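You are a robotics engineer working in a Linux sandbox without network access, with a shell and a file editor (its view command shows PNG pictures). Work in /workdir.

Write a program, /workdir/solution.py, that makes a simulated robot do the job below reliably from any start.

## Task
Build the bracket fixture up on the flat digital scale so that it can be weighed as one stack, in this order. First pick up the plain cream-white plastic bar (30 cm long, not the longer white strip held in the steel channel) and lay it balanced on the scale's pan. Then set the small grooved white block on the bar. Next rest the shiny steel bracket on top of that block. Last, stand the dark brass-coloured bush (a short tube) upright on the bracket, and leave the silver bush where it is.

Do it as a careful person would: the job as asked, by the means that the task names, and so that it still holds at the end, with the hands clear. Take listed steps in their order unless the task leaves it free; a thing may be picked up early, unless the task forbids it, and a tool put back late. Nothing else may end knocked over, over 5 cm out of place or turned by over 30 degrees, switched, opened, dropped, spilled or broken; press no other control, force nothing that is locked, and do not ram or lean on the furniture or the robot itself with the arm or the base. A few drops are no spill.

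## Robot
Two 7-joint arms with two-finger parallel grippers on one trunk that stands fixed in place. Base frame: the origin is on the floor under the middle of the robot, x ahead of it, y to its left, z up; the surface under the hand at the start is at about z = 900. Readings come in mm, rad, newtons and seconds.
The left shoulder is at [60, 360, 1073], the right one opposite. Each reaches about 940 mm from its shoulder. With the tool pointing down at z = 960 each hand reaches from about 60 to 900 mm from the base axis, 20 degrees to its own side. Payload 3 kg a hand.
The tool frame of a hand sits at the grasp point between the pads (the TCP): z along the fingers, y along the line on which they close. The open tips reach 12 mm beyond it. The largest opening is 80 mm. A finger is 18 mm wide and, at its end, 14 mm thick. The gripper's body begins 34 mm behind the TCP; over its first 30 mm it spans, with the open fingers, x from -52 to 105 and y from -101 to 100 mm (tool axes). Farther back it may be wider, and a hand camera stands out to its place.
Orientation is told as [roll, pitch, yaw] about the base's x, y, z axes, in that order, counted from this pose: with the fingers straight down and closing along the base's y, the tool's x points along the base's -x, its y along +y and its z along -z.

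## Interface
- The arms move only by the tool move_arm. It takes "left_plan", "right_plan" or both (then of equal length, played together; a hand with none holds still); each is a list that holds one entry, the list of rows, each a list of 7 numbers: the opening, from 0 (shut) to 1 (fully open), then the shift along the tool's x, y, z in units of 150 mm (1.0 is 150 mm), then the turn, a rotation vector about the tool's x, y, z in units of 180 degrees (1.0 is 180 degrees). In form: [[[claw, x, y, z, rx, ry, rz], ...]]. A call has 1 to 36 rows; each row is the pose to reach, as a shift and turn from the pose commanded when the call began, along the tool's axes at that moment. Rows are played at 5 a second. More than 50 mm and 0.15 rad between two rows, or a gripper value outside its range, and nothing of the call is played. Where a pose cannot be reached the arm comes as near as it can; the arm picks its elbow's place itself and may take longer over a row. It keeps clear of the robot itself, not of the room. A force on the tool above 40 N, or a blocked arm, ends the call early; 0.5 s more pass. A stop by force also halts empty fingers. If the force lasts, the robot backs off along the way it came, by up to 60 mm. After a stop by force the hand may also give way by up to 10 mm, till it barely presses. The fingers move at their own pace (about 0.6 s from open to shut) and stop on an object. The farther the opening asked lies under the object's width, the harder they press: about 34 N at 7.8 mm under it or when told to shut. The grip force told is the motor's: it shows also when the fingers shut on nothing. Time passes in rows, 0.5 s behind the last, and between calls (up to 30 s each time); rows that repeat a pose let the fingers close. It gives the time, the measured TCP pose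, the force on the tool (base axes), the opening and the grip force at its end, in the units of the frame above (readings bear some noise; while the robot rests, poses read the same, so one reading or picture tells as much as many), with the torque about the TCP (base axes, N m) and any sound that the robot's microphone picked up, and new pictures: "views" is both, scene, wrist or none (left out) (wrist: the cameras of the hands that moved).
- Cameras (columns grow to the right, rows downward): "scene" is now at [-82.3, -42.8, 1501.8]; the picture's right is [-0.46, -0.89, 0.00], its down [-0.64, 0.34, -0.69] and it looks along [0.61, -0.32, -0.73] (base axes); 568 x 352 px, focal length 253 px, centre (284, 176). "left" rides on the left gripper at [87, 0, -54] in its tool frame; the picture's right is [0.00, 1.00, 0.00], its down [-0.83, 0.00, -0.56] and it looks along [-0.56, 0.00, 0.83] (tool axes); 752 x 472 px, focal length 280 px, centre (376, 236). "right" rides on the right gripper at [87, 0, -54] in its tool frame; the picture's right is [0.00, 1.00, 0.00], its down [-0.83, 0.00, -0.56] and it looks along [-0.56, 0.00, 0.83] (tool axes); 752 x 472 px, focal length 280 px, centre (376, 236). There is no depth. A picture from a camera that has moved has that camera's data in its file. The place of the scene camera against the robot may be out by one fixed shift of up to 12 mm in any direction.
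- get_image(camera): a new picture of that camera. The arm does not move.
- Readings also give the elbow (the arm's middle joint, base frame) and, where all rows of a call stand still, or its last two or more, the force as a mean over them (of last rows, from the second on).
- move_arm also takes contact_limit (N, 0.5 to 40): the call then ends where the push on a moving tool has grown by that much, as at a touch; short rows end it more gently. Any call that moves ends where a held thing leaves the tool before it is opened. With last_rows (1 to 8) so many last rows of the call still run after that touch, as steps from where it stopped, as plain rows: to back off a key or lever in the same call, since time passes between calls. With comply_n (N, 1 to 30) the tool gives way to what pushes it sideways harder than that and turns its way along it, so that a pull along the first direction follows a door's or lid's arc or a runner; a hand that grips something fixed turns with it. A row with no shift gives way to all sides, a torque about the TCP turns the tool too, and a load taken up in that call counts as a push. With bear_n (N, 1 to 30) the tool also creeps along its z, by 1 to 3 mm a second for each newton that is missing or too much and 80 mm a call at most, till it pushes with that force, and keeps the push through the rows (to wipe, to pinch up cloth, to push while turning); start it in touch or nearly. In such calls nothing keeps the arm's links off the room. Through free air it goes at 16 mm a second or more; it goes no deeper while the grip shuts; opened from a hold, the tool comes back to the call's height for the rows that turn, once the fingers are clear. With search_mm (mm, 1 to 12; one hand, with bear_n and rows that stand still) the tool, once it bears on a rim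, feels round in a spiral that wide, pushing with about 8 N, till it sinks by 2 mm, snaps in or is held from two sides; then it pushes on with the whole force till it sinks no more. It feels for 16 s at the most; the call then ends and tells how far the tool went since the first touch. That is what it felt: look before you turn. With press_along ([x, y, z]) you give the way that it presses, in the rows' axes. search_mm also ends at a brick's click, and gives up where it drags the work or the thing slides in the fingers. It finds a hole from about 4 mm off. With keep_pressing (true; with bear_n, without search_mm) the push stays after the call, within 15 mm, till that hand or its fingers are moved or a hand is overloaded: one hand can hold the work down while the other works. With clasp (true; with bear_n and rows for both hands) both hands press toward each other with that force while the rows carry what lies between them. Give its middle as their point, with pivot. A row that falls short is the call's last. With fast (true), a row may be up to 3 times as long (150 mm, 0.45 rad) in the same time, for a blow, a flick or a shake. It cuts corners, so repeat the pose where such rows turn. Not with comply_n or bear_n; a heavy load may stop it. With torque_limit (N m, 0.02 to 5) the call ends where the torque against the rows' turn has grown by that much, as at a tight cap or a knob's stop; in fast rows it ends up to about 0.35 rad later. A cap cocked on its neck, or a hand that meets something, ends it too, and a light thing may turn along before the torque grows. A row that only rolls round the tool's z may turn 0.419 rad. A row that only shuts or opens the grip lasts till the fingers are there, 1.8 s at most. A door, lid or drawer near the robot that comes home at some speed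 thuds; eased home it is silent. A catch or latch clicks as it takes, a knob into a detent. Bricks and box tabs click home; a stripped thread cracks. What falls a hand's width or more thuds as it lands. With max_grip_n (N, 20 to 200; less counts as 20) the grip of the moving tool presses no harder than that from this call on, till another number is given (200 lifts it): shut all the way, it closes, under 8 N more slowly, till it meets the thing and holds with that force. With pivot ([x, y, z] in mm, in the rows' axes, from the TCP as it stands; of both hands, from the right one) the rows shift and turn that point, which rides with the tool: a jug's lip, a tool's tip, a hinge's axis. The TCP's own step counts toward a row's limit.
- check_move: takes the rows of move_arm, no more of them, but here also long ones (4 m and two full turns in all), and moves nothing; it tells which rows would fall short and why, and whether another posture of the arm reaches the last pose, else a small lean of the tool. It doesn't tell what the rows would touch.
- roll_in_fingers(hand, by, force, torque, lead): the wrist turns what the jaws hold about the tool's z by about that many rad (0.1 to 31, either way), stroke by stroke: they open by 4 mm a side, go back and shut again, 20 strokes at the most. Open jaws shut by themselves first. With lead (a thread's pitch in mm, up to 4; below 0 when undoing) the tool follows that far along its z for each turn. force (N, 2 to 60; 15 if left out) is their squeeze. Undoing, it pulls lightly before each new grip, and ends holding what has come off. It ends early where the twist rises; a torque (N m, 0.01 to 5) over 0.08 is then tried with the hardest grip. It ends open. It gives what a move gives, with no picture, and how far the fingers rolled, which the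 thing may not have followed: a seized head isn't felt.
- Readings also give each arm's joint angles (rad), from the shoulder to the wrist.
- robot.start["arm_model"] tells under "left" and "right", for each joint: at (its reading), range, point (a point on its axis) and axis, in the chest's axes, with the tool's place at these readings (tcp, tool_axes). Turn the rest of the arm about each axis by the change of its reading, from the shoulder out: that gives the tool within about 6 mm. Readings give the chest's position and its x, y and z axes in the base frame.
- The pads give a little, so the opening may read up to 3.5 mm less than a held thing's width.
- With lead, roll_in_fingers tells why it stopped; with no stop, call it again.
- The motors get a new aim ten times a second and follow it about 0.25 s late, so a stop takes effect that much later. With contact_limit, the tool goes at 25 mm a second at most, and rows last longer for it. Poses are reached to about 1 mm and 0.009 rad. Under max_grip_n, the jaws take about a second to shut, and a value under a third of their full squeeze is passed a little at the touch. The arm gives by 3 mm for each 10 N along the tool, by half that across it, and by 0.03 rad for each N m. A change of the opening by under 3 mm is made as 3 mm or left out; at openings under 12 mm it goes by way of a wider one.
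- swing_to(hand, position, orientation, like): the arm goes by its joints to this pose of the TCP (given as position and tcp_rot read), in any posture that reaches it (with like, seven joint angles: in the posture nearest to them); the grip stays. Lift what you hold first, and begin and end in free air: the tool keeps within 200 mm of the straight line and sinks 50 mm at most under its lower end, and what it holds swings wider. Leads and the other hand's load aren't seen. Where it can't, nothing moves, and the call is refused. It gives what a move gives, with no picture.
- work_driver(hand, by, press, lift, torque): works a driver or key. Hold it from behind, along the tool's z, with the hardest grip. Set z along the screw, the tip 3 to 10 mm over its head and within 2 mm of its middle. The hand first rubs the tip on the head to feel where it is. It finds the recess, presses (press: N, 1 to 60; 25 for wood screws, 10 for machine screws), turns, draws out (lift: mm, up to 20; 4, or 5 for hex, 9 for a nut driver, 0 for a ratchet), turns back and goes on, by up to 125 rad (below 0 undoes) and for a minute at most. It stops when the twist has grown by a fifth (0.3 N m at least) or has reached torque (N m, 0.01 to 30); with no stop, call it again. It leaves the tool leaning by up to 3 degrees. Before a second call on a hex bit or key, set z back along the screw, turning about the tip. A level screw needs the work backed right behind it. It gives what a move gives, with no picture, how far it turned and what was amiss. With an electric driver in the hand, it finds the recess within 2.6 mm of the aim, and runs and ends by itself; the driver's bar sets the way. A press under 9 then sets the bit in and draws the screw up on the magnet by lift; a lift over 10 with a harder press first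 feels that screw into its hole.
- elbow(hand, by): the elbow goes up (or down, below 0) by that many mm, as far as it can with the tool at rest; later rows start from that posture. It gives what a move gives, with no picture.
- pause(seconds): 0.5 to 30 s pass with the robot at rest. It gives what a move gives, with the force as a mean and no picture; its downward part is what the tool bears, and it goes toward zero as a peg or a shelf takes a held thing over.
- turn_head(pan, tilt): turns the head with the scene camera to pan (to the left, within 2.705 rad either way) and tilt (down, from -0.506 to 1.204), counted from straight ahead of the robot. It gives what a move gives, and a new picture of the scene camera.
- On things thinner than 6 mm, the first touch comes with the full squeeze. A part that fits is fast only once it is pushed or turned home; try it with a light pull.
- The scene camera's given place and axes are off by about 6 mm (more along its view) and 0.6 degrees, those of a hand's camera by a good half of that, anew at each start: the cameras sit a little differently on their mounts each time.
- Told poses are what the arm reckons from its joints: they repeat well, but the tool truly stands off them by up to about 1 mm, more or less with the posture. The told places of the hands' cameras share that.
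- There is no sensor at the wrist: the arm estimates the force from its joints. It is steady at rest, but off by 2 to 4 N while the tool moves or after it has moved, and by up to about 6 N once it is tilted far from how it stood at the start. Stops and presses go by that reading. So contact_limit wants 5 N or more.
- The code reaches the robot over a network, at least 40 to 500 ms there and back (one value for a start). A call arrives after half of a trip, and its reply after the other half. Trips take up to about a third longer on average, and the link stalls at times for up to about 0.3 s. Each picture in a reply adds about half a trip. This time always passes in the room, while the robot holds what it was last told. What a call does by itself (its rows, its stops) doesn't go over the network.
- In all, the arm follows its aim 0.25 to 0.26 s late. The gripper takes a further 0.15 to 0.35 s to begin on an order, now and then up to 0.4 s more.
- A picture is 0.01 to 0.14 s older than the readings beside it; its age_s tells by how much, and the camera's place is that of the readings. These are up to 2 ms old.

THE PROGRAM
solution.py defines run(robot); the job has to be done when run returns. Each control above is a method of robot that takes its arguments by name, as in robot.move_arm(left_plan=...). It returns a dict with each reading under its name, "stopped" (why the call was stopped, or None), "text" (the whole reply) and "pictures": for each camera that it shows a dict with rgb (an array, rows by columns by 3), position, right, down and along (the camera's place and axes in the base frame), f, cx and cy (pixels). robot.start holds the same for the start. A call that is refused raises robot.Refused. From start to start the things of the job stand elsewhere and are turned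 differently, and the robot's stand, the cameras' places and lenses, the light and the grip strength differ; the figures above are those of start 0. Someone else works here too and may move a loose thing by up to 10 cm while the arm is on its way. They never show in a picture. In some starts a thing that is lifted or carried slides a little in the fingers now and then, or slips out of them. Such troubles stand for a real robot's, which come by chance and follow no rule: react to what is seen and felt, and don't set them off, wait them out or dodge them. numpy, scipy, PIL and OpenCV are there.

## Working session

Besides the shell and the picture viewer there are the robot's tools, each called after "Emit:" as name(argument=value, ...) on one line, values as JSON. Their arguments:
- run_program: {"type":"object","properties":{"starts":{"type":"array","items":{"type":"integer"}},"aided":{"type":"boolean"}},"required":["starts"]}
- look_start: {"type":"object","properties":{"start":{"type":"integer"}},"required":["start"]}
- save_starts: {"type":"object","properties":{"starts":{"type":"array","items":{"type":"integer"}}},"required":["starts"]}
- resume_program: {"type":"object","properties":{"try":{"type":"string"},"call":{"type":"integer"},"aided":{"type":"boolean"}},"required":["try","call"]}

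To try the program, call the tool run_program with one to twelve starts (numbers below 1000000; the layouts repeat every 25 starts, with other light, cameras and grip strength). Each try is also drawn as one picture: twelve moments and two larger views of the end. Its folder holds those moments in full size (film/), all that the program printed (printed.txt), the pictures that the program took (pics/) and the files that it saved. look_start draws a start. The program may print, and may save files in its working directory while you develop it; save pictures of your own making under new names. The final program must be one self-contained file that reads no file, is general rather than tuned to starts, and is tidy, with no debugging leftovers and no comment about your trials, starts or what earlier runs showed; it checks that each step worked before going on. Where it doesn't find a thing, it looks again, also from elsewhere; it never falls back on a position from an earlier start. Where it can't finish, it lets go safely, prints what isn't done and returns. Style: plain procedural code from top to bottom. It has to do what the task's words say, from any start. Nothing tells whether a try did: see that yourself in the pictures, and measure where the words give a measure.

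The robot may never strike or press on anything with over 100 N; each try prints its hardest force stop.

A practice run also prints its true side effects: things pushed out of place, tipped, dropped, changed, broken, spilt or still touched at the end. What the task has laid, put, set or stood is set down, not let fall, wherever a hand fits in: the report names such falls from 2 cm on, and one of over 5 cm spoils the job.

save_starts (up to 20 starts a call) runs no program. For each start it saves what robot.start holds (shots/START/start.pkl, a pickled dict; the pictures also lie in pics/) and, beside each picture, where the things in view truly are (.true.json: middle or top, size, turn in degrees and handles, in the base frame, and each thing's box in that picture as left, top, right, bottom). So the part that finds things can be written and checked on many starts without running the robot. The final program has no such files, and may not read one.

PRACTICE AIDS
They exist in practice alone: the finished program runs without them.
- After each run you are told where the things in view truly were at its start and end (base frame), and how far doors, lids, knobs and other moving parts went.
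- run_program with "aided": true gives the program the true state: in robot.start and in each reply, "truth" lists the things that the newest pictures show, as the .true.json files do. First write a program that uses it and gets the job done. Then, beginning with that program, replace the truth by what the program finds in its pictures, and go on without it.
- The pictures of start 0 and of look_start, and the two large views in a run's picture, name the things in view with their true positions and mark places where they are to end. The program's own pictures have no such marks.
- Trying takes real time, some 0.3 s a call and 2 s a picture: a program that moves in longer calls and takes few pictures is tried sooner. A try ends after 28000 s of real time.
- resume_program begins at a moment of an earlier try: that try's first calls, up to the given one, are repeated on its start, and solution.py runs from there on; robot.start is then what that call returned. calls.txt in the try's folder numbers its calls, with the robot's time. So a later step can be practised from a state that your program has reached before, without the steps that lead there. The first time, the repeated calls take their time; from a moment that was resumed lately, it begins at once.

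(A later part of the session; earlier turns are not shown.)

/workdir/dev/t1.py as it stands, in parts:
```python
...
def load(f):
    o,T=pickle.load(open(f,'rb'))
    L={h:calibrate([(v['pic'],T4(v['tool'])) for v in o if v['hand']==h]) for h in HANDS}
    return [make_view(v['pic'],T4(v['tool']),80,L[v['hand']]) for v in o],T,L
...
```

```bash
cd /workdir && ls -la . dev runs && cat dev/p1.py
```

```text
.:
total 44
drwxr-xr-x  7 agent agent 4096 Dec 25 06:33 .
drwxr-xr-x 22 root  root  4096 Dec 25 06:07 ..
drwxr-xr-x  2 agent agent 4096 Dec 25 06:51 dev
drwxr-xr-x  2 agent agent 4096 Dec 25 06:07 pics
drwxr-xr-x 19 agent agent 4096 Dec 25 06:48 runs
drwxr-xr-x 29 agent agent 4096 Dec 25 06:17 shots
-rw-r--r--  1 agent agent  667 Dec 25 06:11 show.py
-rw-r--r--  1 agent agent  745 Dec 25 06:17 show2.py
-rw-r--r--  1 agent agent 2828 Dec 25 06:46 solution.py
drwxr-xr-x  3 agent agent 4096 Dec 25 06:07 start0

dev:
total 18956
drwxr-xr-x 2 agent agent     4096 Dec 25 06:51 .
drwxr-xr-x 7 agent agent     4096 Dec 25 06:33 ..
-rw-r--r-- 1 agent agent      766 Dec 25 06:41 brk.py
-rw-r--r-- 1 agent agent     1177 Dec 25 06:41 brkshow.py
-rw-r--r-- 1 agent agent 19353728 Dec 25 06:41 brkvol.npy
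-rw-r--r-- 1 agent agent      176 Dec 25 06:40 cal.npy
-rw-r--r-- 1 agent agent     2410 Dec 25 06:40 cal.py
-rw-r--r-- 1 agent agent     1642 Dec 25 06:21 lib0.py
-rw-r--r-- 1 agent agent     2066 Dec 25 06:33 lib1.py
-rw-r--r-- 1 agent agent    14032 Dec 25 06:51 p1.py
-rw-r--r-- 1 agent agent     1361 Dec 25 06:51 t1.py

runs:
total 76
drwxr-xr-x 19 agent agent 4096 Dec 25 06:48 .
drwxr-xr-x  7 agent agent 4096 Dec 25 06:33 ..
drwxr-xr-x  4 agent agent 4096 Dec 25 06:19 003_start2
drwxr-xr-x  4 agent agent 4096 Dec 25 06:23 004_start3
drwxr-xr-x  4 agent agent 4096 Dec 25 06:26 005_start3
drwxr-xr-x  4 agent agent 4096 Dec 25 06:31 006_start3
drwxr-xr-x  4 agent agent 4096 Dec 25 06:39 007_start2
drwxr-xr-x  4 agent agent 4096 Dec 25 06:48 008_start0
drwxr-xr-x  4 agent agent 4096 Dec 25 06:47 008_start1
drwxr-xr-x  4 agent agent 4096 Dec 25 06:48 008_start11
drwxr-xr-x  4 agent agent 4096 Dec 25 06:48 008_start14
drwxr-xr-x  4 agent agent 4096 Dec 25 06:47 008_start15
drwxr-xr-x  4 agent agent 4096 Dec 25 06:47 008_start19
drwxr-xr-x  4 agent agent 4096 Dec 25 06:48 008_start20
drwxr-xr-x  4 agent agent 4096 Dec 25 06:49 008_start21
drwxr-xr-x  4 agent agent 4096 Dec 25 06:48 008_start24
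drwxr-xr-x  4 agent agent 4096 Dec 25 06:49 008_start5
drwxr-xr-x  4 agent agent 4096 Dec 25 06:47 008_start7
drwxr-xr-x  4 agent agent 4096 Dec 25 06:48 008_start9
"""Stack the bar, the grooved block, the bracket and the brass bush on the scale.

Lengths are in mm and angles in rad. A pose is a 4 x 4 matrix in the base frame.
A thing's own frame has its origin in the middle of its underside and x along its length.
"""
import cv2
import numpy as np
from scipy import ndimage
from scipy.spatial.transform import Rotation

HANDS = ("left", "right")
BENCH = 900.0
UP = np.array([0.0, 0.0, 1.0])
RANDOM = np.random.default_rng(0)


# ---------------------------------------------------------------- geometry

def frame(position=(0, 0, 0), yaw=0.0, pitch=0.0, roll=0.0):
    pose = np.eye(4)
    pose[:3, :3] = Rotation.from_euler("ZXY", [yaw, roll, pitch]).as_matrix()
    pose[:3, 3] = position
    return pose


def apply(pose, points):
    """Points (n, 3) moved by a pose or by a stack of poses."""
    return np.asarray(points, float) @ np.swapaxes(pose[..., :3, :3], -1, -2) + pose[..., None, :3, 3]


def inverse(pose):
    return np.linalg.inv(pose)


def wrap(angle):
    return (angle + np.pi) % (2 * np.pi) - np.pi


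def heading(pose):
    return np.arctan2(-pose[0, 1], pose[1, 1])


def tilt(pose):
    return np.arccos(np.clip(pose[2, 2], -1, 1))


def unit(vectors):
    return vectors / (np.linalg.norm(vectors, axis=-1, keepdims=True) + 1e-9)


def grid(xs, ys, zs):
    return np.stack(np.meshgrid(xs, ys, zs, indexing="ij"), -1).reshape(-1, 3).astype(float)


def rectangle(x0, x1, y0, y1, z):
    return [(x0, y0, z), (x1, y0, z), (x1, y1, z), (x0, y1, z), (x0, y0, z)]


def sides(half_x, half_y, corner, z):
    """The four straight sides of a rectangle with round corners."""
    a, b = half_x - corner, half_y - corner
    return [[(-a, s * half_y, z), (a, s * half_y, z)] for s in (-1, 1)] + \
           [[(s * half_x, -b, z), (s * half_x, b, z)] for s in (-1, 1)]


def circle(x, y, z, radius, count=20):
    turn = np.linspace(0, 2 * np.pi, count + 1)
    return np.stack([x + radius * np.cos(turn), y + radius * np.sin(turn), np.full(count + 1, z)], 1)


# ---------------------------------------------------------------- what the things look like

def shape(size, lines, spacing, cue=None, inside=(), outside=(), period=2 * np.pi):
    """A thing's box, points along its edges, and points where its colour should and shouldn't show."""
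    points, tangents = [], []
    for line in lines:
        line = np.array(line, float)
        run = np.r_[0, np.cumsum(np.linalg.norm(np.diff(line, axis=0), axis=1))]
        count = max(1, round(run[-1] / spacing))
        at = (np.arange(count) + 0.5) * run[-1] / count
        points.append(np.stack([np.interp(at, run, line[:, k]) for k in range(3)], 1))
        tangents.append(unit(np.diff(line, axis=0))[np.searchsorted(run, at) - 1])
    marks = np.array(list(inside) + list(outside), float).reshape(-1, 3)
    weights = np.array([1 / len(inside) for _ in inside] + [-1 / len(outside) for _ in outside])
    return {"size": np.array(size, float), "points": np.vstack(points), "tangents": np.vstack(tangents),
            "cue": cue, "marks": marks, "weights": weights, "period": period}


FINGER_EDGES = [[(10.5, 64.75, -29), (10.5, 64.78, -23.64), (9, 55.29, -6.61)],
                [(9, 53.9, -6.61), (9, 53.68, 8.78), (9, 40, 8.79)],
                [(9, 48.62, 8.38), (9, 48.73, -6.38)],
                [(9, 47.67, -6.53), (-9, 47.54, -6.69), (-10, 55.82, -21.72)]]
FINGERS = shape((18, 130, 46), [np.array(line) * (1, s, 1) for line in FINGER_EDGES for s in (-1, 1)], 2.5)

BRACKET_EDGES = [
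    [(-79, 23, 25), (-71, 27.5, 26), (-49, 27.5, 27), (-45, 25, 24), (-40, 27.7, 18), (-18, 27.7, 18),
     (-12, 25, 18), (-8, 28, 19), (0, 32.7, 30), (9, 32.7, 33.5), (19, 32.7, 30), (27, 32.7, 23),
     (30, 32.5, 21), (36, 27, 21), (47, 23.5, 20.5), (55, 25.5, 21), (60, 29.5, 23), (77, 29.7, 23)],
    [(-78, -23.5, 25), (-68, -26.5, 25.5), (-52, -26.5, 26), (-47, -24.5, 26), (-42, -26, 23),
     (-34, -21.5, 18), (-26, -18.5, 18.5), (-20, -19.5, 19), (-13, -18.5, 19), (-6, -22.5, 20),
     (1, -31, 27), (6, -29.5, 27), (12, -31.5, 27), (30, -31.5, 27), (35, -29.5, 27), (40, -31, 26)],
    [(40, -29, 2), (49, -12, 2), (83, 11, 2), (83, 25, 2)],
    [(-83.5, 19, 1), (-83.5, -16, 1), (-75, -22, 2), (-60, -24, 2), (-45, -22, 2), (-25, -15, 2),
     (-14, -15, 2), (0, -27, 2), (38, -28.5, 2)],
    circle(15, 0, 1.5, 5)]
BUSH_ARCH = [(14.5 * np.cos(a), 15 + 14.5 * np.sin(a)) for a in np.linspace(0, np.pi, 9)]

SHAPES = {
    "bar": shape((300, 99, 22), sides(149, 48.5, 8, 21), 10, "white",
                 grid(np.linspace(-140, 140, 8), (-40, 0, 40), [22]),
                 [*grid(np.linspace(-140, 140, 8), (-70, 70), [22]), *grid((-172, 172), (-35, 0, 35), [22])],
                 np.pi),
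    "bin": shape((240, 152, 125), [[(-75, s * 73, 125), (115, s * 73, 125)] for s in (-1, 1)]
                 + [[(116, -70, 125), (116, 70, 125)]], 10, "red",
                 grid((-70, 60, 85, 105), (-60, 0, 60), [125]),
                 [*grid([140], (-50, 0, 50), [125]), *grid((-70, 60, 100), (-100, 100), [125])]),
    "scale": shape((220, 170, 18), sides(110, 85, 18, 18) + 3 * [rectangle(-100, -74, -31, 31, 18)], 10, "white",
                   grid((-96, -78), (-26, -18, 18, 26), [18]),
                   [*grid((-105, -66), (-25, 0, 25), [18]), *grid([-87], (-40, 40, 65), [18])]),
    "block": shape((100, 60, 26), [rectangle(-49.7, 49.7, s * 12.3, s * 29.7, 25.5) for s in (-1, 1)], 5, "white",
                   grid((-42, -14, 14, 42), (-21, 21), [26]),
                   [*grid((-40, 0, 40), (-48, 48), [26]), *grid((-68, 68), (-20, 20), [26])], np.pi),
    "bracket": shape((167, 66, 34), BRACKET_EDGES, 4),
    "bush": shape((30, 30, 35), [circle(0, 0, 34.5, 14.7), circle(0, 0, 34.5, 8.2)], 3.5, "brass",
                  circle(0, 0, 35, 11.5, 12)[1:], circle(0, 0, 17, 30, 12)[1:], 0.0),
    "lying bush": shape((35, 30, 30), [[(x, y, z) for y, z in BUSH_ARCH] for x in (-17.2, 17.2)]
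                        + [[(-16, y, 15), (16, y, 15)] for y in (-15, 15)], 3.5, "brass",
                        [(x, y, z) for x in (-13, 0, 13) for y, z in BUSH_ARCH[2:7]],
                        circle(0, 0, 15, 32, 12)[1:], np.pi),
}


# ---------------------------------------------------------------- pictures

def edge_field(grey):
    """Edge strength (0 to 1) times the cosine and sine of twice the edge normal's angle."""
    gx, gy = (cv2.Sobel(grey, cv2.CV_32F, dx, 1 - dx, scale=1 / 8) for dx in (1, 0))
    square = gx * gx + gy * gy
    gain = 1 / (square + 0.025 ** 2)
    return np.dstack([(gx * gx - gy * gy) * gain, 2 * gx * gy * gain])


def ramp(values, low, high):
    return np.clip((values - low) / (high - low), 0, 1)


def make_view(picture, tool, opening, lens):
    """A hand camera's picture with its corrected pose, its edges and its colour cues."""
    camera = np.eye(4)
    camera[:3] = np.column_stack([picture[key] for key in ("right", "down", "along", "position")])
    camera[:3, 3] += tool[:3, :3] @ lens["shift"]
    rgb = cv2.GaussianBlur(picture["rgb"].astype(np.float32), (0, 0), 0.7) / lens["bench"].astype(np.float32)
    light = rgb.mean(2)
    red, green, blue = np.moveaxis(cv2.GaussianBlur(rgb, (0, 0), 0.8) / (light[..., None] + 0.15), 2, 0)
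    view = {"camera": camera, "tool": tool, "f": picture["f"], "centre": np.array([picture["cx"], picture["cy"]]) - 0.5,
            "rgb": rgb, "grey": np.sqrt(light),
            "white": ramp(light, 1.35, 1.8) * ramp(np.abs(red - blue), 0.5, 0.3),
            "red": ramp(red - green, 0.3, 0.6) * ramp(green - blue, 0.4, 0.2),
            "brass": ramp(np.minimum(red, green) - blue, 0.06, 0.22) * ramp(np.abs(red - green), 0.4, 0.25)}
    edges = edge_field(view["grey"])
    view["edges"] = [cv2.GaussianBlur(edges, (0, 0), blur) * gain for blur, gain in ((3.5, 2.0), (1.2, 1.0))]
    view["free"] = np.ones(light.shape, np.float32)
    view["free"][-14:] = 0
    for side in (-1, 1):
        y = opening / 2
        for part in (grid((-10, 10), (y - 3, y + 15), (-8, 10)),
                     np.vstack([grid((-10, 10), (y + 6, y + 16), [-6]), grid((-11, 12), (y + 4, y + 27), (-22, -36))])):
            paint_hull(view["free"], project(view, apply(tool, part * (1, side, 1))), 0)
    return view


def project(view, points):
    local = (points - view["camera"][:3, 3]) @ view["camera"][:3, :3]
    pixels = view["centre"] + view["f"] * local[..., :2] / np.maximum(local[..., 2:], 1.0)
    return np.clip(pixels, -5000, 5000).astype(np.float32)


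def paint_hull(image, pixels, value):
    cv2.fillConvexPoly(image, cv2.convexHull(np.round(pixels).astype(np.int32)), value)


def sample(image, pixels):
    return cv2.remap(image, pixels, None, cv2.INTER_LINEAR, borderMode=cv2.BORDER_CONSTANT)


def match(views, form, poses, sharp=True):
    """How well a shape shows at each of some poses: by its edges, and by its colour."""
    edge, edge_seen = np.zeros(len(poses)), np.full(len(poses), 0.3)
    colour, colour_seen = np.zeros(len(poses)), np.full(len(poses), 0.3)
    points, ahead, marks = (apply(poses, p) for p in (form["points"], form["points"] + form["tangents"], form["marks"]))
    for view in views:
        pixels = project(view, points)
        dx, dy = np.moveaxis(unit(project(view, ahead) - pixels), 2, 0)
        field, free = sample(view["edges"][sharp], pixels), sample(view["free"], pixels)
        edge += np.mean(free * (field[..., 0] * (dy * dy - dx * dx) - field[..., 1] * 2 * dx * dy), 1)
        edge_seen += free.mean(1)
        if form["cue"]:
            pixels = project(view, marks)
            free = sample(view["free"], pixels)
            colour += (free * (sample(view[form["cue"]], pixels) - 0.5)) @ form["weights"]
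            colour_seen += free @ np.abs(form["weights"]) / 2
    return edge / edge_seen, colour / colour_seen


def refine(views, form, pose, spread, axes=np.eye(3), colour_share=0.4):
    """The best pose near a guess. spread: how far it may be shifted along and turned about the axes."""
    pivot = np.array([0, 0, form["size"][2] / 2])
    for step, scale in enumerate(np.geomspace(1, 0.02, 16)):
        change = RANDOM.normal(size=(160, 6)) * spread * scale
        change[0] = 0
        poses = np.tile(pose, (len(change), 1, 1))
        poses[:, :3, :3] = Rotation.from_rotvec(change[:, 3:] @ axes.T).as_matrix() @ pose[:3, :3]
        poses[:, :3, 3] += change[:, :3] @ axes.T + pose[:3, :3] @ pivot - poses[:, :3, :3] @ pivot
        edge, colour = match(views, form, poses, sharp=step >= 4)
        best = np.argmax(edge + colour_share * colour)
        pose = poses[best]
    return pose, edge[best], colour[best]


def from_above(views, key, xs, ys, z):
    """Each view's layer `key` laid on the level plane at z, and where the view covers that plane."""
    plane = grid(xs, ys, [z]).reshape(len(xs), len(ys), 3)
    for view in views:
        pixels = project(view, plane)
        yield sample(view[key], pixels), cv2.erode(sample(view["free"], pixels), np.ones((3, 3)))


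def search(views, form, area, level, count=3):
    """The likeliest places of a shape that stands at height `level` within area (x0, x1, y0, y1)."""
    cell = 3.0 if form["size"][0] > 50 else 2.0
    everything = np.vstack([form["points"], form["marks"]])
    reach = int(np.linalg.norm(everything[:, :2], axis=1).max() / cell) + 2
    xs, ys = (np.arange(low - reach * cell, high + reach * cell, cell) for low, high in (area[:2], area[2:]))
    heights = np.round(everything[:, 2] / 7)
    layers = {}
    for key in np.unique(heights):
        z = level + everything[heights == key, 2].mean()
        total, seen = np.zeros((len(xs), len(ys), 3), np.float32), 0.5
        for grey, free in from_above(views, "grey", xs, ys, z):
            total[..., :2] += edge_field(grey * 0.7) * free[..., None]
            seen = seen + free
        if form["cue"]:
            total[..., 2] = sum((cue - 0.5) * free for cue, free in from_above(views, form["cue"], xs, ys, z))
        layers[key] = cv2.GaussianBlur(total / seen[..., None], (0, 0), 0.8)
    yaws = np.linspace(0, form["period"], max(1, int(form["period"] * reach / 2.2)), endpoint=False)
    scores = []
    for yaw in yaws:
        turn = frame(yaw=yaw)
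        dx, dy = unit(apply(turn, form["tangents"])[:, :2]).T
        weights = np.zeros((len(everything), 3))
        weights[:len(dx), :2] = np.stack([dx * dx - dy * dy, -2 * dx * dy], 1) / len(dx)
        weights[len(dx):, 2] = 0.4 * form["weights"]
        cells = np.round(apply(turn, everything)[:, :2] / cell).astype(int) + reach
        score = 0
        for key, layer in layers.items():
            stamp = np.zeros((2 * reach + 1, 2 * reach + 1, 3), np.float32)
            np.add.at(stamp, tuple(cells[heights == key].T), weights[heights == key])
            score = score + cv2.matchTemplate(layer, stamp, cv2.TM_CCORR)
        scores.append(score)
    scores = np.array(scores)
    peaks = np.argwhere(scores == ndimage.maximum_filter(scores, (max(1, len(yaws) // 4), 11, 11), mode="wrap"))
    peaks = peaks[np.argsort(-scores[tuple(peaks.T)])[:count]]
    return [frame((xs[i + reach], ys[j + reach], level), yaws[k]) for k, i, j in peaks]


def calibrate(shots):
    """A hand camera's bench colour, and its shift on its mount, from where its open fingers show."""
    lens = {"shift": np.zeros(3), "bench": np.full(3, 90.0)}
    views = [make_view(picture, tool, 80, lens) for picture, tool in shots]
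    colours = np.vstack([colour[free > 0.5] for colour, free in
                         from_above(views, "rgb", np.arange(400, 850, 10), np.arange(-300, 600, 10), BENCH)])
    lens["bench"] = lens["bench"] * np.median(colours, 0)
    for view in views:
        view["camera"] = inverse(view["tool"]) @ view["camera"]
        view["free"][:] = 1
    guesses = np.array([frame(shift) for shift in grid(*[np.arange(-9, 9.1, 1.5)] * 3)])
    guess = guesses[np.argmax(match(views, FINGERS, guesses, sharp=False)[0])]
    lens["shift"] = -refine(views, FINGERS, guess, [1.5, 1.5, 1.5, 0, 0, 0])[0][:3, 3]
    return lens
```

```bash
cd /workdir && cat dev/t1.py && cat dev/lib1.py && cat solution.py && cat show2.py
```

```text
import pickle,glob,time,sys
exec(open('dev/p1.py').read())
TN={'bar':'white bar','bin':'parts bin','scale':'parts scale','block':'white nest block','bracket':'steel bracket','bush':'brass bush'}
def T4(t): M=np.eye(4); M[:3,3]=t[0]; M[:3,:3]=t[1]; return M
def load(f):
    o,T=pickle.load(open(f,'rb'))
    L={h:calibrate([(v['pic'],T4(v['tool'])) for v in o if v['hand']==h]) for h in HANDS}
    return [make_view(v['pic'],T4(v['tool']),80,L[v['hand']]) for v in o],T,L
if __name__=='__main__':
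  for f in sorted(glob.glob('runs/008_start*/survey.pkl')):
    t0=time.time(); V,T,L=load(f); s=f.split('/')[1][9:]+f" {np.round(L['left']['shift'])}{np.round(L['right']['shift'])}"
    for n,tn in TN.items():
        F=SHAPES[n]; lev=1025 if n=='bar' else BENCH
        R=[refine(V,F,p,[3,3,0,0,0,.04]) for p in search(V,F,(250,980,-560,620),lev,4)]
        R.sort(key=lambda r:-(r[1]+.4*r[2])); p,e,c=R[0]
        d=p[:2,3]-T[tn]['centre'][:2]; oth=[r for r in R if np.linalg.norm(r[0][:2,3]-p[:2,3])>15 or abs(wrap(heading(r[0])-heading(p)))>2 and F['period']>4]
        dy=np.degrees(heading(p))-T[tn]['yaw']-(90 if n in('bin','scale') else 0); per=np.degrees(F['period']) or 1e-3
        s+=f"|{n[:3]} {d[0]:.1f},{d[1]:.1f},{(dy+per/2)%per-per/2:.0f} {e:.2f} {c:.2f}"+(f" ({oth[0][1]:.2f} {oth[0][2]:.2f})" if oth else '')
    print(s,round(time.time()-t0))
import numpy as np, cv2, pickle
from scipy.spatial.transform import Rotation as Rot
R0=np.diag([-1.,1.,-1.])
S={}
UP=np.array([0,0,1.])
def Rz(a): return Rot.from_rotvec([0,0,a]).as_matrix()
def Ry(a): return Rot.from_rotvec([0,a,0]).as_matrix()
def ori(yaw,lean): return Rz(yaw)@Ry(lean)@R0
def meas(h):
    r=S['r']; return np.array(r[h+'_position'],float), Rot.from_euler('xyz',r[h+'_tcp_rot']).as_matrix()@R0
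def init(robot):
    S['r']=robot.start; S['robot']=robot
    for h in ('left','right'):
        p,R=meas(h); S[h]=(p,R); y=np.arctan2(-R[0,1],R[1,1]); M=Rz(-y)@R@R0
        S[h+'q']=np.array([*p,y,np.arctan2(M[0,2],M[2,2])]); S[h+'g']=robot.start[h+'_grip_width']/80
def move(goal,g=None,step=40,views='none',n=None,**kw):
    n=n or max(1,*[int(np.ceil(max(np.linalg.norm(np.array(q[:3])-S[h+'q'][:3])/step,np.linalg.norm(np.array(q[3:])-S[h+'q'][3:])/0.13))) for h,q in goal.items()])
    path={h:[S[h+'q']+(np.array(q)-S[h+'q'])*k/n for k in range(1,n+1)] for h,q in goal.items()}
    return play(path,g,views,**kw)
def play(path,g=None,views='none',**kw):
    n=len(next(iter(path.values())))
    for a in range(0,n,20):
        plan={}
        for h in path:
            if g is not None: S[h+'g']=g
            p,R=S[h]
            plan[h+'_plan']=[[[min(1,S[h+'g']),*(R.T@(q[:3]-p)/150),*(Rot.from_matrix(R.T@ori(*q[3:])).as_rotvec()/np.pi)] for q in path[h][a:a+20]]]
        r=S['robot'].move_arm(**plan,views=views if a+20>=n else 'none',**kw); S['r']=r
        for h in path:
            q=path[h][a:a+20][-1]; S[h+'q']=q.copy(); S[h]=(q[:3].copy(),ori(*q[3:]))
            if r['stopped'] or np.linalg.norm(meas(h)[0]-q[:3])>6:
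                print('  !',h,(r['stopped'] or '')[:90],meas(h)[0],[e[:150] for e in extra(r) if 'stop' not in e])
                S[h]=meas(h); S[h+'q'][:3]=S[h][0]
        if r['stopped']: break
    return r
def extra(r): return [l for l in r['text'].split('\n') if not l.startswith(('left_','right_','chest','head','time','left joints','right joints'))]
def truth(r): return {t['name']:t for t in r['truth']}
import numpy as np, cv2, pickle
from scipy.spatial.transform import Rotation as Rot
R0=np.diag([-1.,1.,-1.])
S={}
UP=np.array([0,0,1.])
def Rz(a): return Rot.from_rotvec([0,0,a]).as_matrix()
def Ry(a): return Rot.from_rotvec([0,a,0]).as_matrix()
def ori(yaw,lean): return Rz(yaw)@Ry(lean)@R0
def meas(h):
    r=S['r']; return np.array(r[h+'_position'],float), Rot.from_euler('xyz',r[h+'_tcp_rot']).as_matrix()@R0
def init(robot):
    S['r']=robot.start; S['robot']=robot
    for h in ('left','right'):
        p,R=meas(h); S[h]=(p,R); y=np.arctan2(-R[0,1],R[1,1]); M=Rz(-y)@R@R0
        S[h+'q']=np.array([*p,y,np.arctan2(M[0,2],M[2,2])]); S[h+'g']=robot.start[h+'_grip_width']/80
def move(goal,g=None,step=40,views='none',n=None,**kw):
    n=n or max(1,*[int(np.ceil(max(np.linalg.norm(np.array(q[:3])-S[h+'q'][:3])/step,np.linalg.norm(np.array(q[3:])-S[h+'q'][3:])/0.13))) for h,q in goal.items()])
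    path={h:[S[h+'q']+(np.array(q)-S[h+'q'])*k/n for k in range(1,n+1)] for h,q in goal.items()}
    return play(path,g,views,**kw)
def play(path,g=None,views='none',**kw):
    n=len(next(iter(path.values())))
    for a in range(0,n,20):
        plan={}
        for h in path:
            if g is not None: S[h+'g']=g
            p,R=S[h]
            plan[h+'_plan']=[[[min(1,S[h+'g']),*(R.T@(q[:3]-p)/150),*(Rot.from_matrix(R.T@ori(*q[3:])).as_rotvec()/np.pi)] for q in path[h][a:a+20]]]
        r=S['robot'].move_arm(**plan,views=views if a+20>=n else 'none',**kw); S['r']=r
        for h in path:
            q=path[h][a:a+20][-1]; S[h+'q']=q.copy(); S[h]=(q[:3].copy(),ori(*q[3:]))
            if r['stopped'] or np.linalg.norm(meas(h)[0]-q[:3])>6:
                print('  !',h,(r['stopped'] or '')[:90],meas(h)[0],[e[:150] for e in extra(r) if 'stop' not in e])
                S[h]=meas(h); S[h+'q'][:3]=S[h][0]
        if r['stopped']: break
    return r
def extra(r): return [l for l in r['text'].split('\n') if not l.startswith(('left_','right_','chest','head','time','left joints','right joints'))]
def truth(r): return {t['name']:t for t in r['truth']}
def run(robot):
    init(robot)
    out=[]
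    def keep(r,hs):
        for h in hs: out.append(dict(hand=h,pic=r['pictures'][h],tool=meas(h),width=r[h+'_grip_width']))
    keep(robot.start,('left','right'))
    def aim(c,tilt):
        lean=np.radians(34.25-tilt); R=ori(0,lean)
        return [*(np.array(c)-R@np.array([87,0,-54])),0,lean]
    T=truth(robot.start)
    for L,Rr in [(((370,480,1330),22),((480,60,1260),34)),(((510,300,1260),34),((510,-280,1260),34)),(((480,-60,1260),34),((370,-440,1330),22)),(((330,200,1330),15),((330,-200,1330),15))]:
        move({'left':aim(*L),'right':aim(*Rr)})
        r=move({'left':aim(*L),'right':aim(*Rr)},views='wrist'); keep(r,('left','right')); T.update(truth(r))
    pickle.dump((out,T),open('survey.pkl','wb'))
import json,sys,glob,pickle,numpy as np
for s in sys.argv[1:]:
    th={}
    for f in glob.glob(f'shots/{s}/pics/*.true.json'):
        for t in json.load(open(f))['things']:
            th.setdefault(t['name'],t)
    o=f'{s:>3}'
    for n in ['white bar','parts scale','white nest block','steel bracket','brass bush']:
        t=th.get(n)
        if not t: o+=' | none'; continue
        c=t['centre']; d=min(np.hypot(c[0]-60,c[1]-360),np.hypot(c[0]-60,c[1]+360))
        o+=f" | {n[-5:]} {c[0]:.0f},{c[1]:.0f},{c[2]:.0f} y{t['yaw']:.0f} t{t['tilt']} d{d:.0f}"
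    print(o, [n for n in th if n not in ['white bar','parts scale','white nest block','steel bracket','brass bush','parts bin','steel bush','parts scale pan'] and 'button' not in n])
```

View /workdir/start0/pics/000_scene.png

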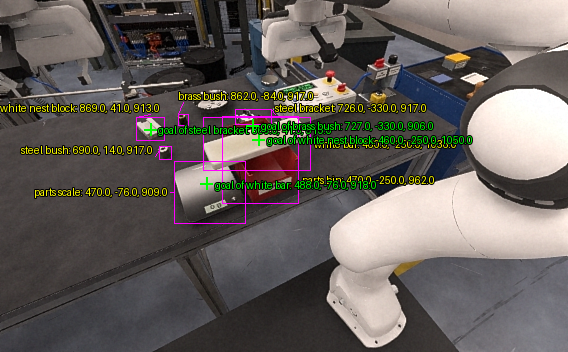

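```bash
cd /workdir && python3 show2.py $(seq 0 24) | cut -c1-260; ls runs/008_start5 runs/008_start5/pics; python3 -c "
import json;d=json.load(open('shots/0/pics/000_scene.true.json'));print(d.keys());print(json.dumps(d)[:2500])"
```

```text
  0 | e bar 460,-250,1036 y-90 t90 d415 | scale 470,-76,909 y-90 t0 d499 | block 869,41,913 y-163 t0 d870 | acket 726,-330,917 y-160 t0 d667 |  bush 862,-84,917 y-173 t0 d848 []
  1 | e bar 460,-300,1036 y-90 t90 d404 | scale 470,-49,909 y-90 t0 d515 | block 691,423,913 y-131 t0 d634 | acket 673,-328,917 y68 t0 d614 |  bush 638,105,917 y-57 t0 d632 []
  2 | e bar 410,-300,1036 y-90 t90 d355 | scale 420,144,909 y-90 t0 d420 | block 616,393,913 y-112 t0 d557 | acket 591,-67,917 y-28 t0 d606 |  bush 435,-5,917 y142 t0 d516 []
  3 | e bar 460,-250,1036 y-90 t90 d415 | scale 470,221,909 y-90 t0 d433 | block 776,359,913 y87 t0 d716 | acket 628,-59,917 y83 t0 d643 |  bush 753,455,917 y61 t0 d699 []
  4 | e bar 460,-300,1036 y-90 t90 d404 | scale 470,160,909 y-90 t0 d456 | block 851,386,913 y-101 t0 d791 | acket 782,-43,917 y-5 t0 d789 |  bush 665,13,917 y-73 t0 d697 []
  5 | e bar 410,-350,1036 y-90 t90 d350 | scale 420,52,909 y-90 t0 d474 | block 670,478,913 y-81 t0 d621 | acket 646,-259,917 y76 t0 d595 |  bush 770,-87,917 y-90 t0 d761 []
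  6 | e bar 460,-300,1036 y-90 t90 d404 | scale 470,-56,909 y-90 t0 d510 | block 569,279,913 y6 t0 d515 | acket 753,-174,917 y135 t0 d718 |  bush 537,178,917 y-42 t0 d511 []
  7 | e bar 460,-250,1036 y-90 t90 d415 | scale 470,-50,909 y-90 t0 d514 | block 779,216,913 y-37 t0 d733 | acket 705,-268,917 y81 t0 d652 |  bush 550,193,917 y85 t0 d518 []
  8 | e bar 460,-250,1036 y-90 t90 d415 | scale 470,212,909 y-90 t0 d436 | block 618,476,913 y-171 t0 d570 | acket 843,132,917 y-148 t0 d816 |  bush 792,261,917 y-34 t0 d739 []
  9 | e bar 410,-350,1036 y-90 t90 d350 | scale 499,-20,909 y-90 t0 d555 | block 547,333,913 y-9 t0 d488 | acket 906,-77,917 y-121 t0 d892 |  bush 661,-201,917 y24 t0 d622 ['nut']
 10 | e bar 410,-250,1036 y-90 t90 d367 | scale 420,197,909 y-90 t0 d395 | block 764,240,913 y-156 t0 d714 | acket 759,20,917 y105 t0 d777 |  bush 625,72,917 y99 t0 d634 []
 11 | e bar 410,-300,1036 y-90 t90 d355 | scale 420,-116,909 y-90 t0 d435 | block 699,297,913 y89 t0 d642 | acket 670,-385,917 y-46 t0 d611 |  bush 771,39,917 y135 t0 d780 []
 12 | e bar 460,-250,1036 y-90 t90 d415 | scale 470,265,909 y-90 t0 d421 | block 531,481,913 y80 t0 d486 | acket 688,-3,917 y-51 t0 d722 |  bush 804,122,917 y131 t0 d781 []
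 13 | e bar 460,-400,1036 y-90 t90 d402 | scale 470,88,909 y-90 t0 d492 | block 718,395,913 y-54 t0 d659 | acket 545,-117,917 y-98 t0 d542 |  bush 603,345,917 y154 t0 d543 []
 14 | e bar 310,-50,1036 y-90 t90 d398 | scale 410,280,909 y-90 t0 d359 | block 567,442,913 y-3 t0 d514 | acket 863,175,917 y76 t0 d824 |  bush 520,133,917 y-103 t0 d513 ['nut', 'press ram', 'steel parts dish']
 15 | e bar 460,-350,1036 y-90 t90 d400 | scale 470,-94,909 y-90 t0 d489 | block 844,-17,913 y-52 t0 d856 | acket 733,-403,917 y-80 t0 d674 |  bush 789,102,917 y-166 t0 d773 []
 16 | e bar 460,-300,1036 y-90 t90 d404 | scale 470,-33,909 y-90 t0 d524 | block 660,216,913 y17 t0 d617 | acket 835,-77,917 y144 t0 d825 |  bush 615,-27,917 y148 t0 d647 []
 17 | e bar 410,-300,1036 y-90 t90 d355 | scale 420,84,909 y-90 t0 d454 | block 501,395,913 y-129 t0 d442 | acket 635,-137,917 y121 t0 d617 |  bush 775,153,917 y0 t0 d744 []
 18 | e bar 460,-350,1036 y-90 t90 d400 | scale 470,-154,909 y-90 t0 d459 | block 762,271,913 y-164 t0 d708 | acket 826,-136,917 y-128 t0 d798 |  bush 644,-60,917 y162 t0 d657 []
 19 | e bar 460,-350,1036 y-90 t90 d400 | scale 470,-103,909 y-90 t0 d484 | block 772,161,913 y98 t0 d739 | acket 786,-355,917 y-94 t0 d726 |  bush 616,-195,917 y30 t0 d580 []
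 20 | e bar 410,-300,1036 y-90 t90 d355 | scale 420,165,909 y-90 t0 d409 | block 849,520,913 y150 t0 d805 | acket 821,-45,917 y-148 t0 d824 |  bush 800,268,917 y44 t0 d746 ['nut']
 21 | e bar 410,-350,1036 y-90 t90 d350 | scale 420,162,909 y-90 t0 d411 | block 813,427,913 y-102 t0 d756 | acket 482,-48,917 y-138 t0 d525 |  bush 704,146,917 y-15 t0 d679 ['nut', 'steel parts dish']
 22 | e bar 460,-250,1036 y-90 t90 d415 | scale 470,117,909 y-90 t0 d477 | block 854,392,913 y-169 t0 d795 | acket 689,-67,917 y3 t0 d694 |  bush 664,27,917 y179 t0 d690 []
 23 | e bar 460,-300,1036 y-90 t90 d404 | scale 470,79,909 y-90 t0 d497 | block 851,418,913 y171 t0 d793 | acket 555,-83,917 y-2 t0 d567 |  bush 807,262,917 y167 t0 d753 []
 24 | e bar 410,-250,1036 y-90 t90 d367 | scale 454,80,909 y-90 t0 d483 | block 494,412,913 y-144 t0 d437 | acket 647,-242,917 y-59 t0 d599 |  bush 732,97,917 y-133 t0 d722 ['nut', 'steel parts dish']
runs/008_start5:
calls.txt
film
film.png
pics
printed.txt
solution.py
survey.pkl

runs/008_start5/pics:
000_left.json
000_left.png
000_right.json
000_right.png
000_scene.json
000_scene.png
002_left.json
002_left.png
002_right.json
002_right.png
005_left.json
005_left.png
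005_right.json
005_right.png
007_left.json
007_left.png
007_right.json
007_right.png
010_left.json
010_left.png
010_right.json
010_right.png
dict_keys(['time_s', 'things'])
{"time_s": 0.0, "things": [{"name": "white bar", "centre": [460.0, -250.0, 1036.0], "size": [300.0, 22.0, 99.0], "yaw": -90.0, "tilt": 90, "foot_top_z": [1025.0, 1047.0], "box": [203, 117, 310, 170]}, {"name": "parts scale pan", "top": [488.0, -76.0, 918.0], "size": [146.0, 140.0], "yaw": -90.0}, {"name": "white nest block", "centre": [869.0, 41.0, 913.0], "size": [100.0, 60.0, 26.0], "yaw": -163.0, "tilt": 0, "foot_top_z": [900.0, 926.0], "box": [136, 117, 164, 140]}, {"name": "steel bracket", "centre": [726.0, -330.0, 917.0], "size": [165.0, 66.0, 34.0], "yaw": -160.0, "tilt": 0, "foot_top_z": [900.0, 934.0], "box": [235, 109, 271, 124]}, {"name": "brass bush", "centre": [862.0, -84.0, 917.0], "size": [30.0, 29.0, 35.0], "yaw": -173.0, "tilt": 0, "foot_top_z": [900.0, 935.0], "box": [178, 114, 188, 125]}, {"name": "parts bin", "centre": [470.0, -250.0, 962.0], "size": [150.0, 235.0, 125.0], "yaw": -90.0, "tilt": 0, "foot_top_z": [900.0, 1025.0], "handles": [[355.0, -250.0, 965.0]], "box": [222, 116, 298, 203]}, {"name": "blue reset button", "centre": [695.0, -505.0, 977.0], "handles": [[695.0, -505.0, 984.0]], "moves": "slides", "axis": [0.0, 0.0, -1.0], "now": -0.0, "shut_open": [0.0, 4.0]}, {"name": "green push button", "centre": [695.0, -553.0, 977.0], "handles": [[695.0, -553.0, 984.0]], "moves": "slides", "axis": [0.0, 0.0, -1.0], "now": -0.0, "shut_open": [0.0, 4.0]}, {"name": "parts scale tare button", "centre": [384.0, -131.0, 919.0], "handles": [[384.0, -131.0, 921.0]], "moves": "slides", "axis": [0.0, 0.0, -1.0], "now": -0.0, "shut_open": [0.0, 2.0]}, {"name": "yellow weld button", "centre":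 [695.0, -601.0, 977.0], "handles": [[695.0, -601.0, 984.0]], "moves": "slides", "axis": [0.0, 0.0, -1.0], "now": -0.0, "shut_open": [0.0, 4.0]}, {"name": "parts scale", "centre": [470.0, -76.0, 909.0], "size": [170.0, 220.0, 18.0], "yaw": -90.0, "tilt": 0, "foot_top_z": [900.0, 918.0], "box": [174, 161, 245, 223]}, {"name": "steel bush", "centre": [690.0, 14.0, 917.0], "size": [30.0, 29.0, 35.0], "yaw": -90.0, "tilt": 0, "foot_top_z": [900.0, 935.0], "box": [159, 146, 171, 159]}]}
```

```bash
cd /workdir && python3 -c "
import pickle,cv2,numpy as np
o,T=pickle.load(open('runs/008_start5/survey.pkl','rb'))
ims=[v['pic']['rgb'] for v in o[2:]]
im=np.vstack([np.hstack(ims[i:i+2]) for i in range(0,8,2)])
cv2.imwrite('pics/s5.png',im[...,::-1])
"
```

```text
(no output)
```

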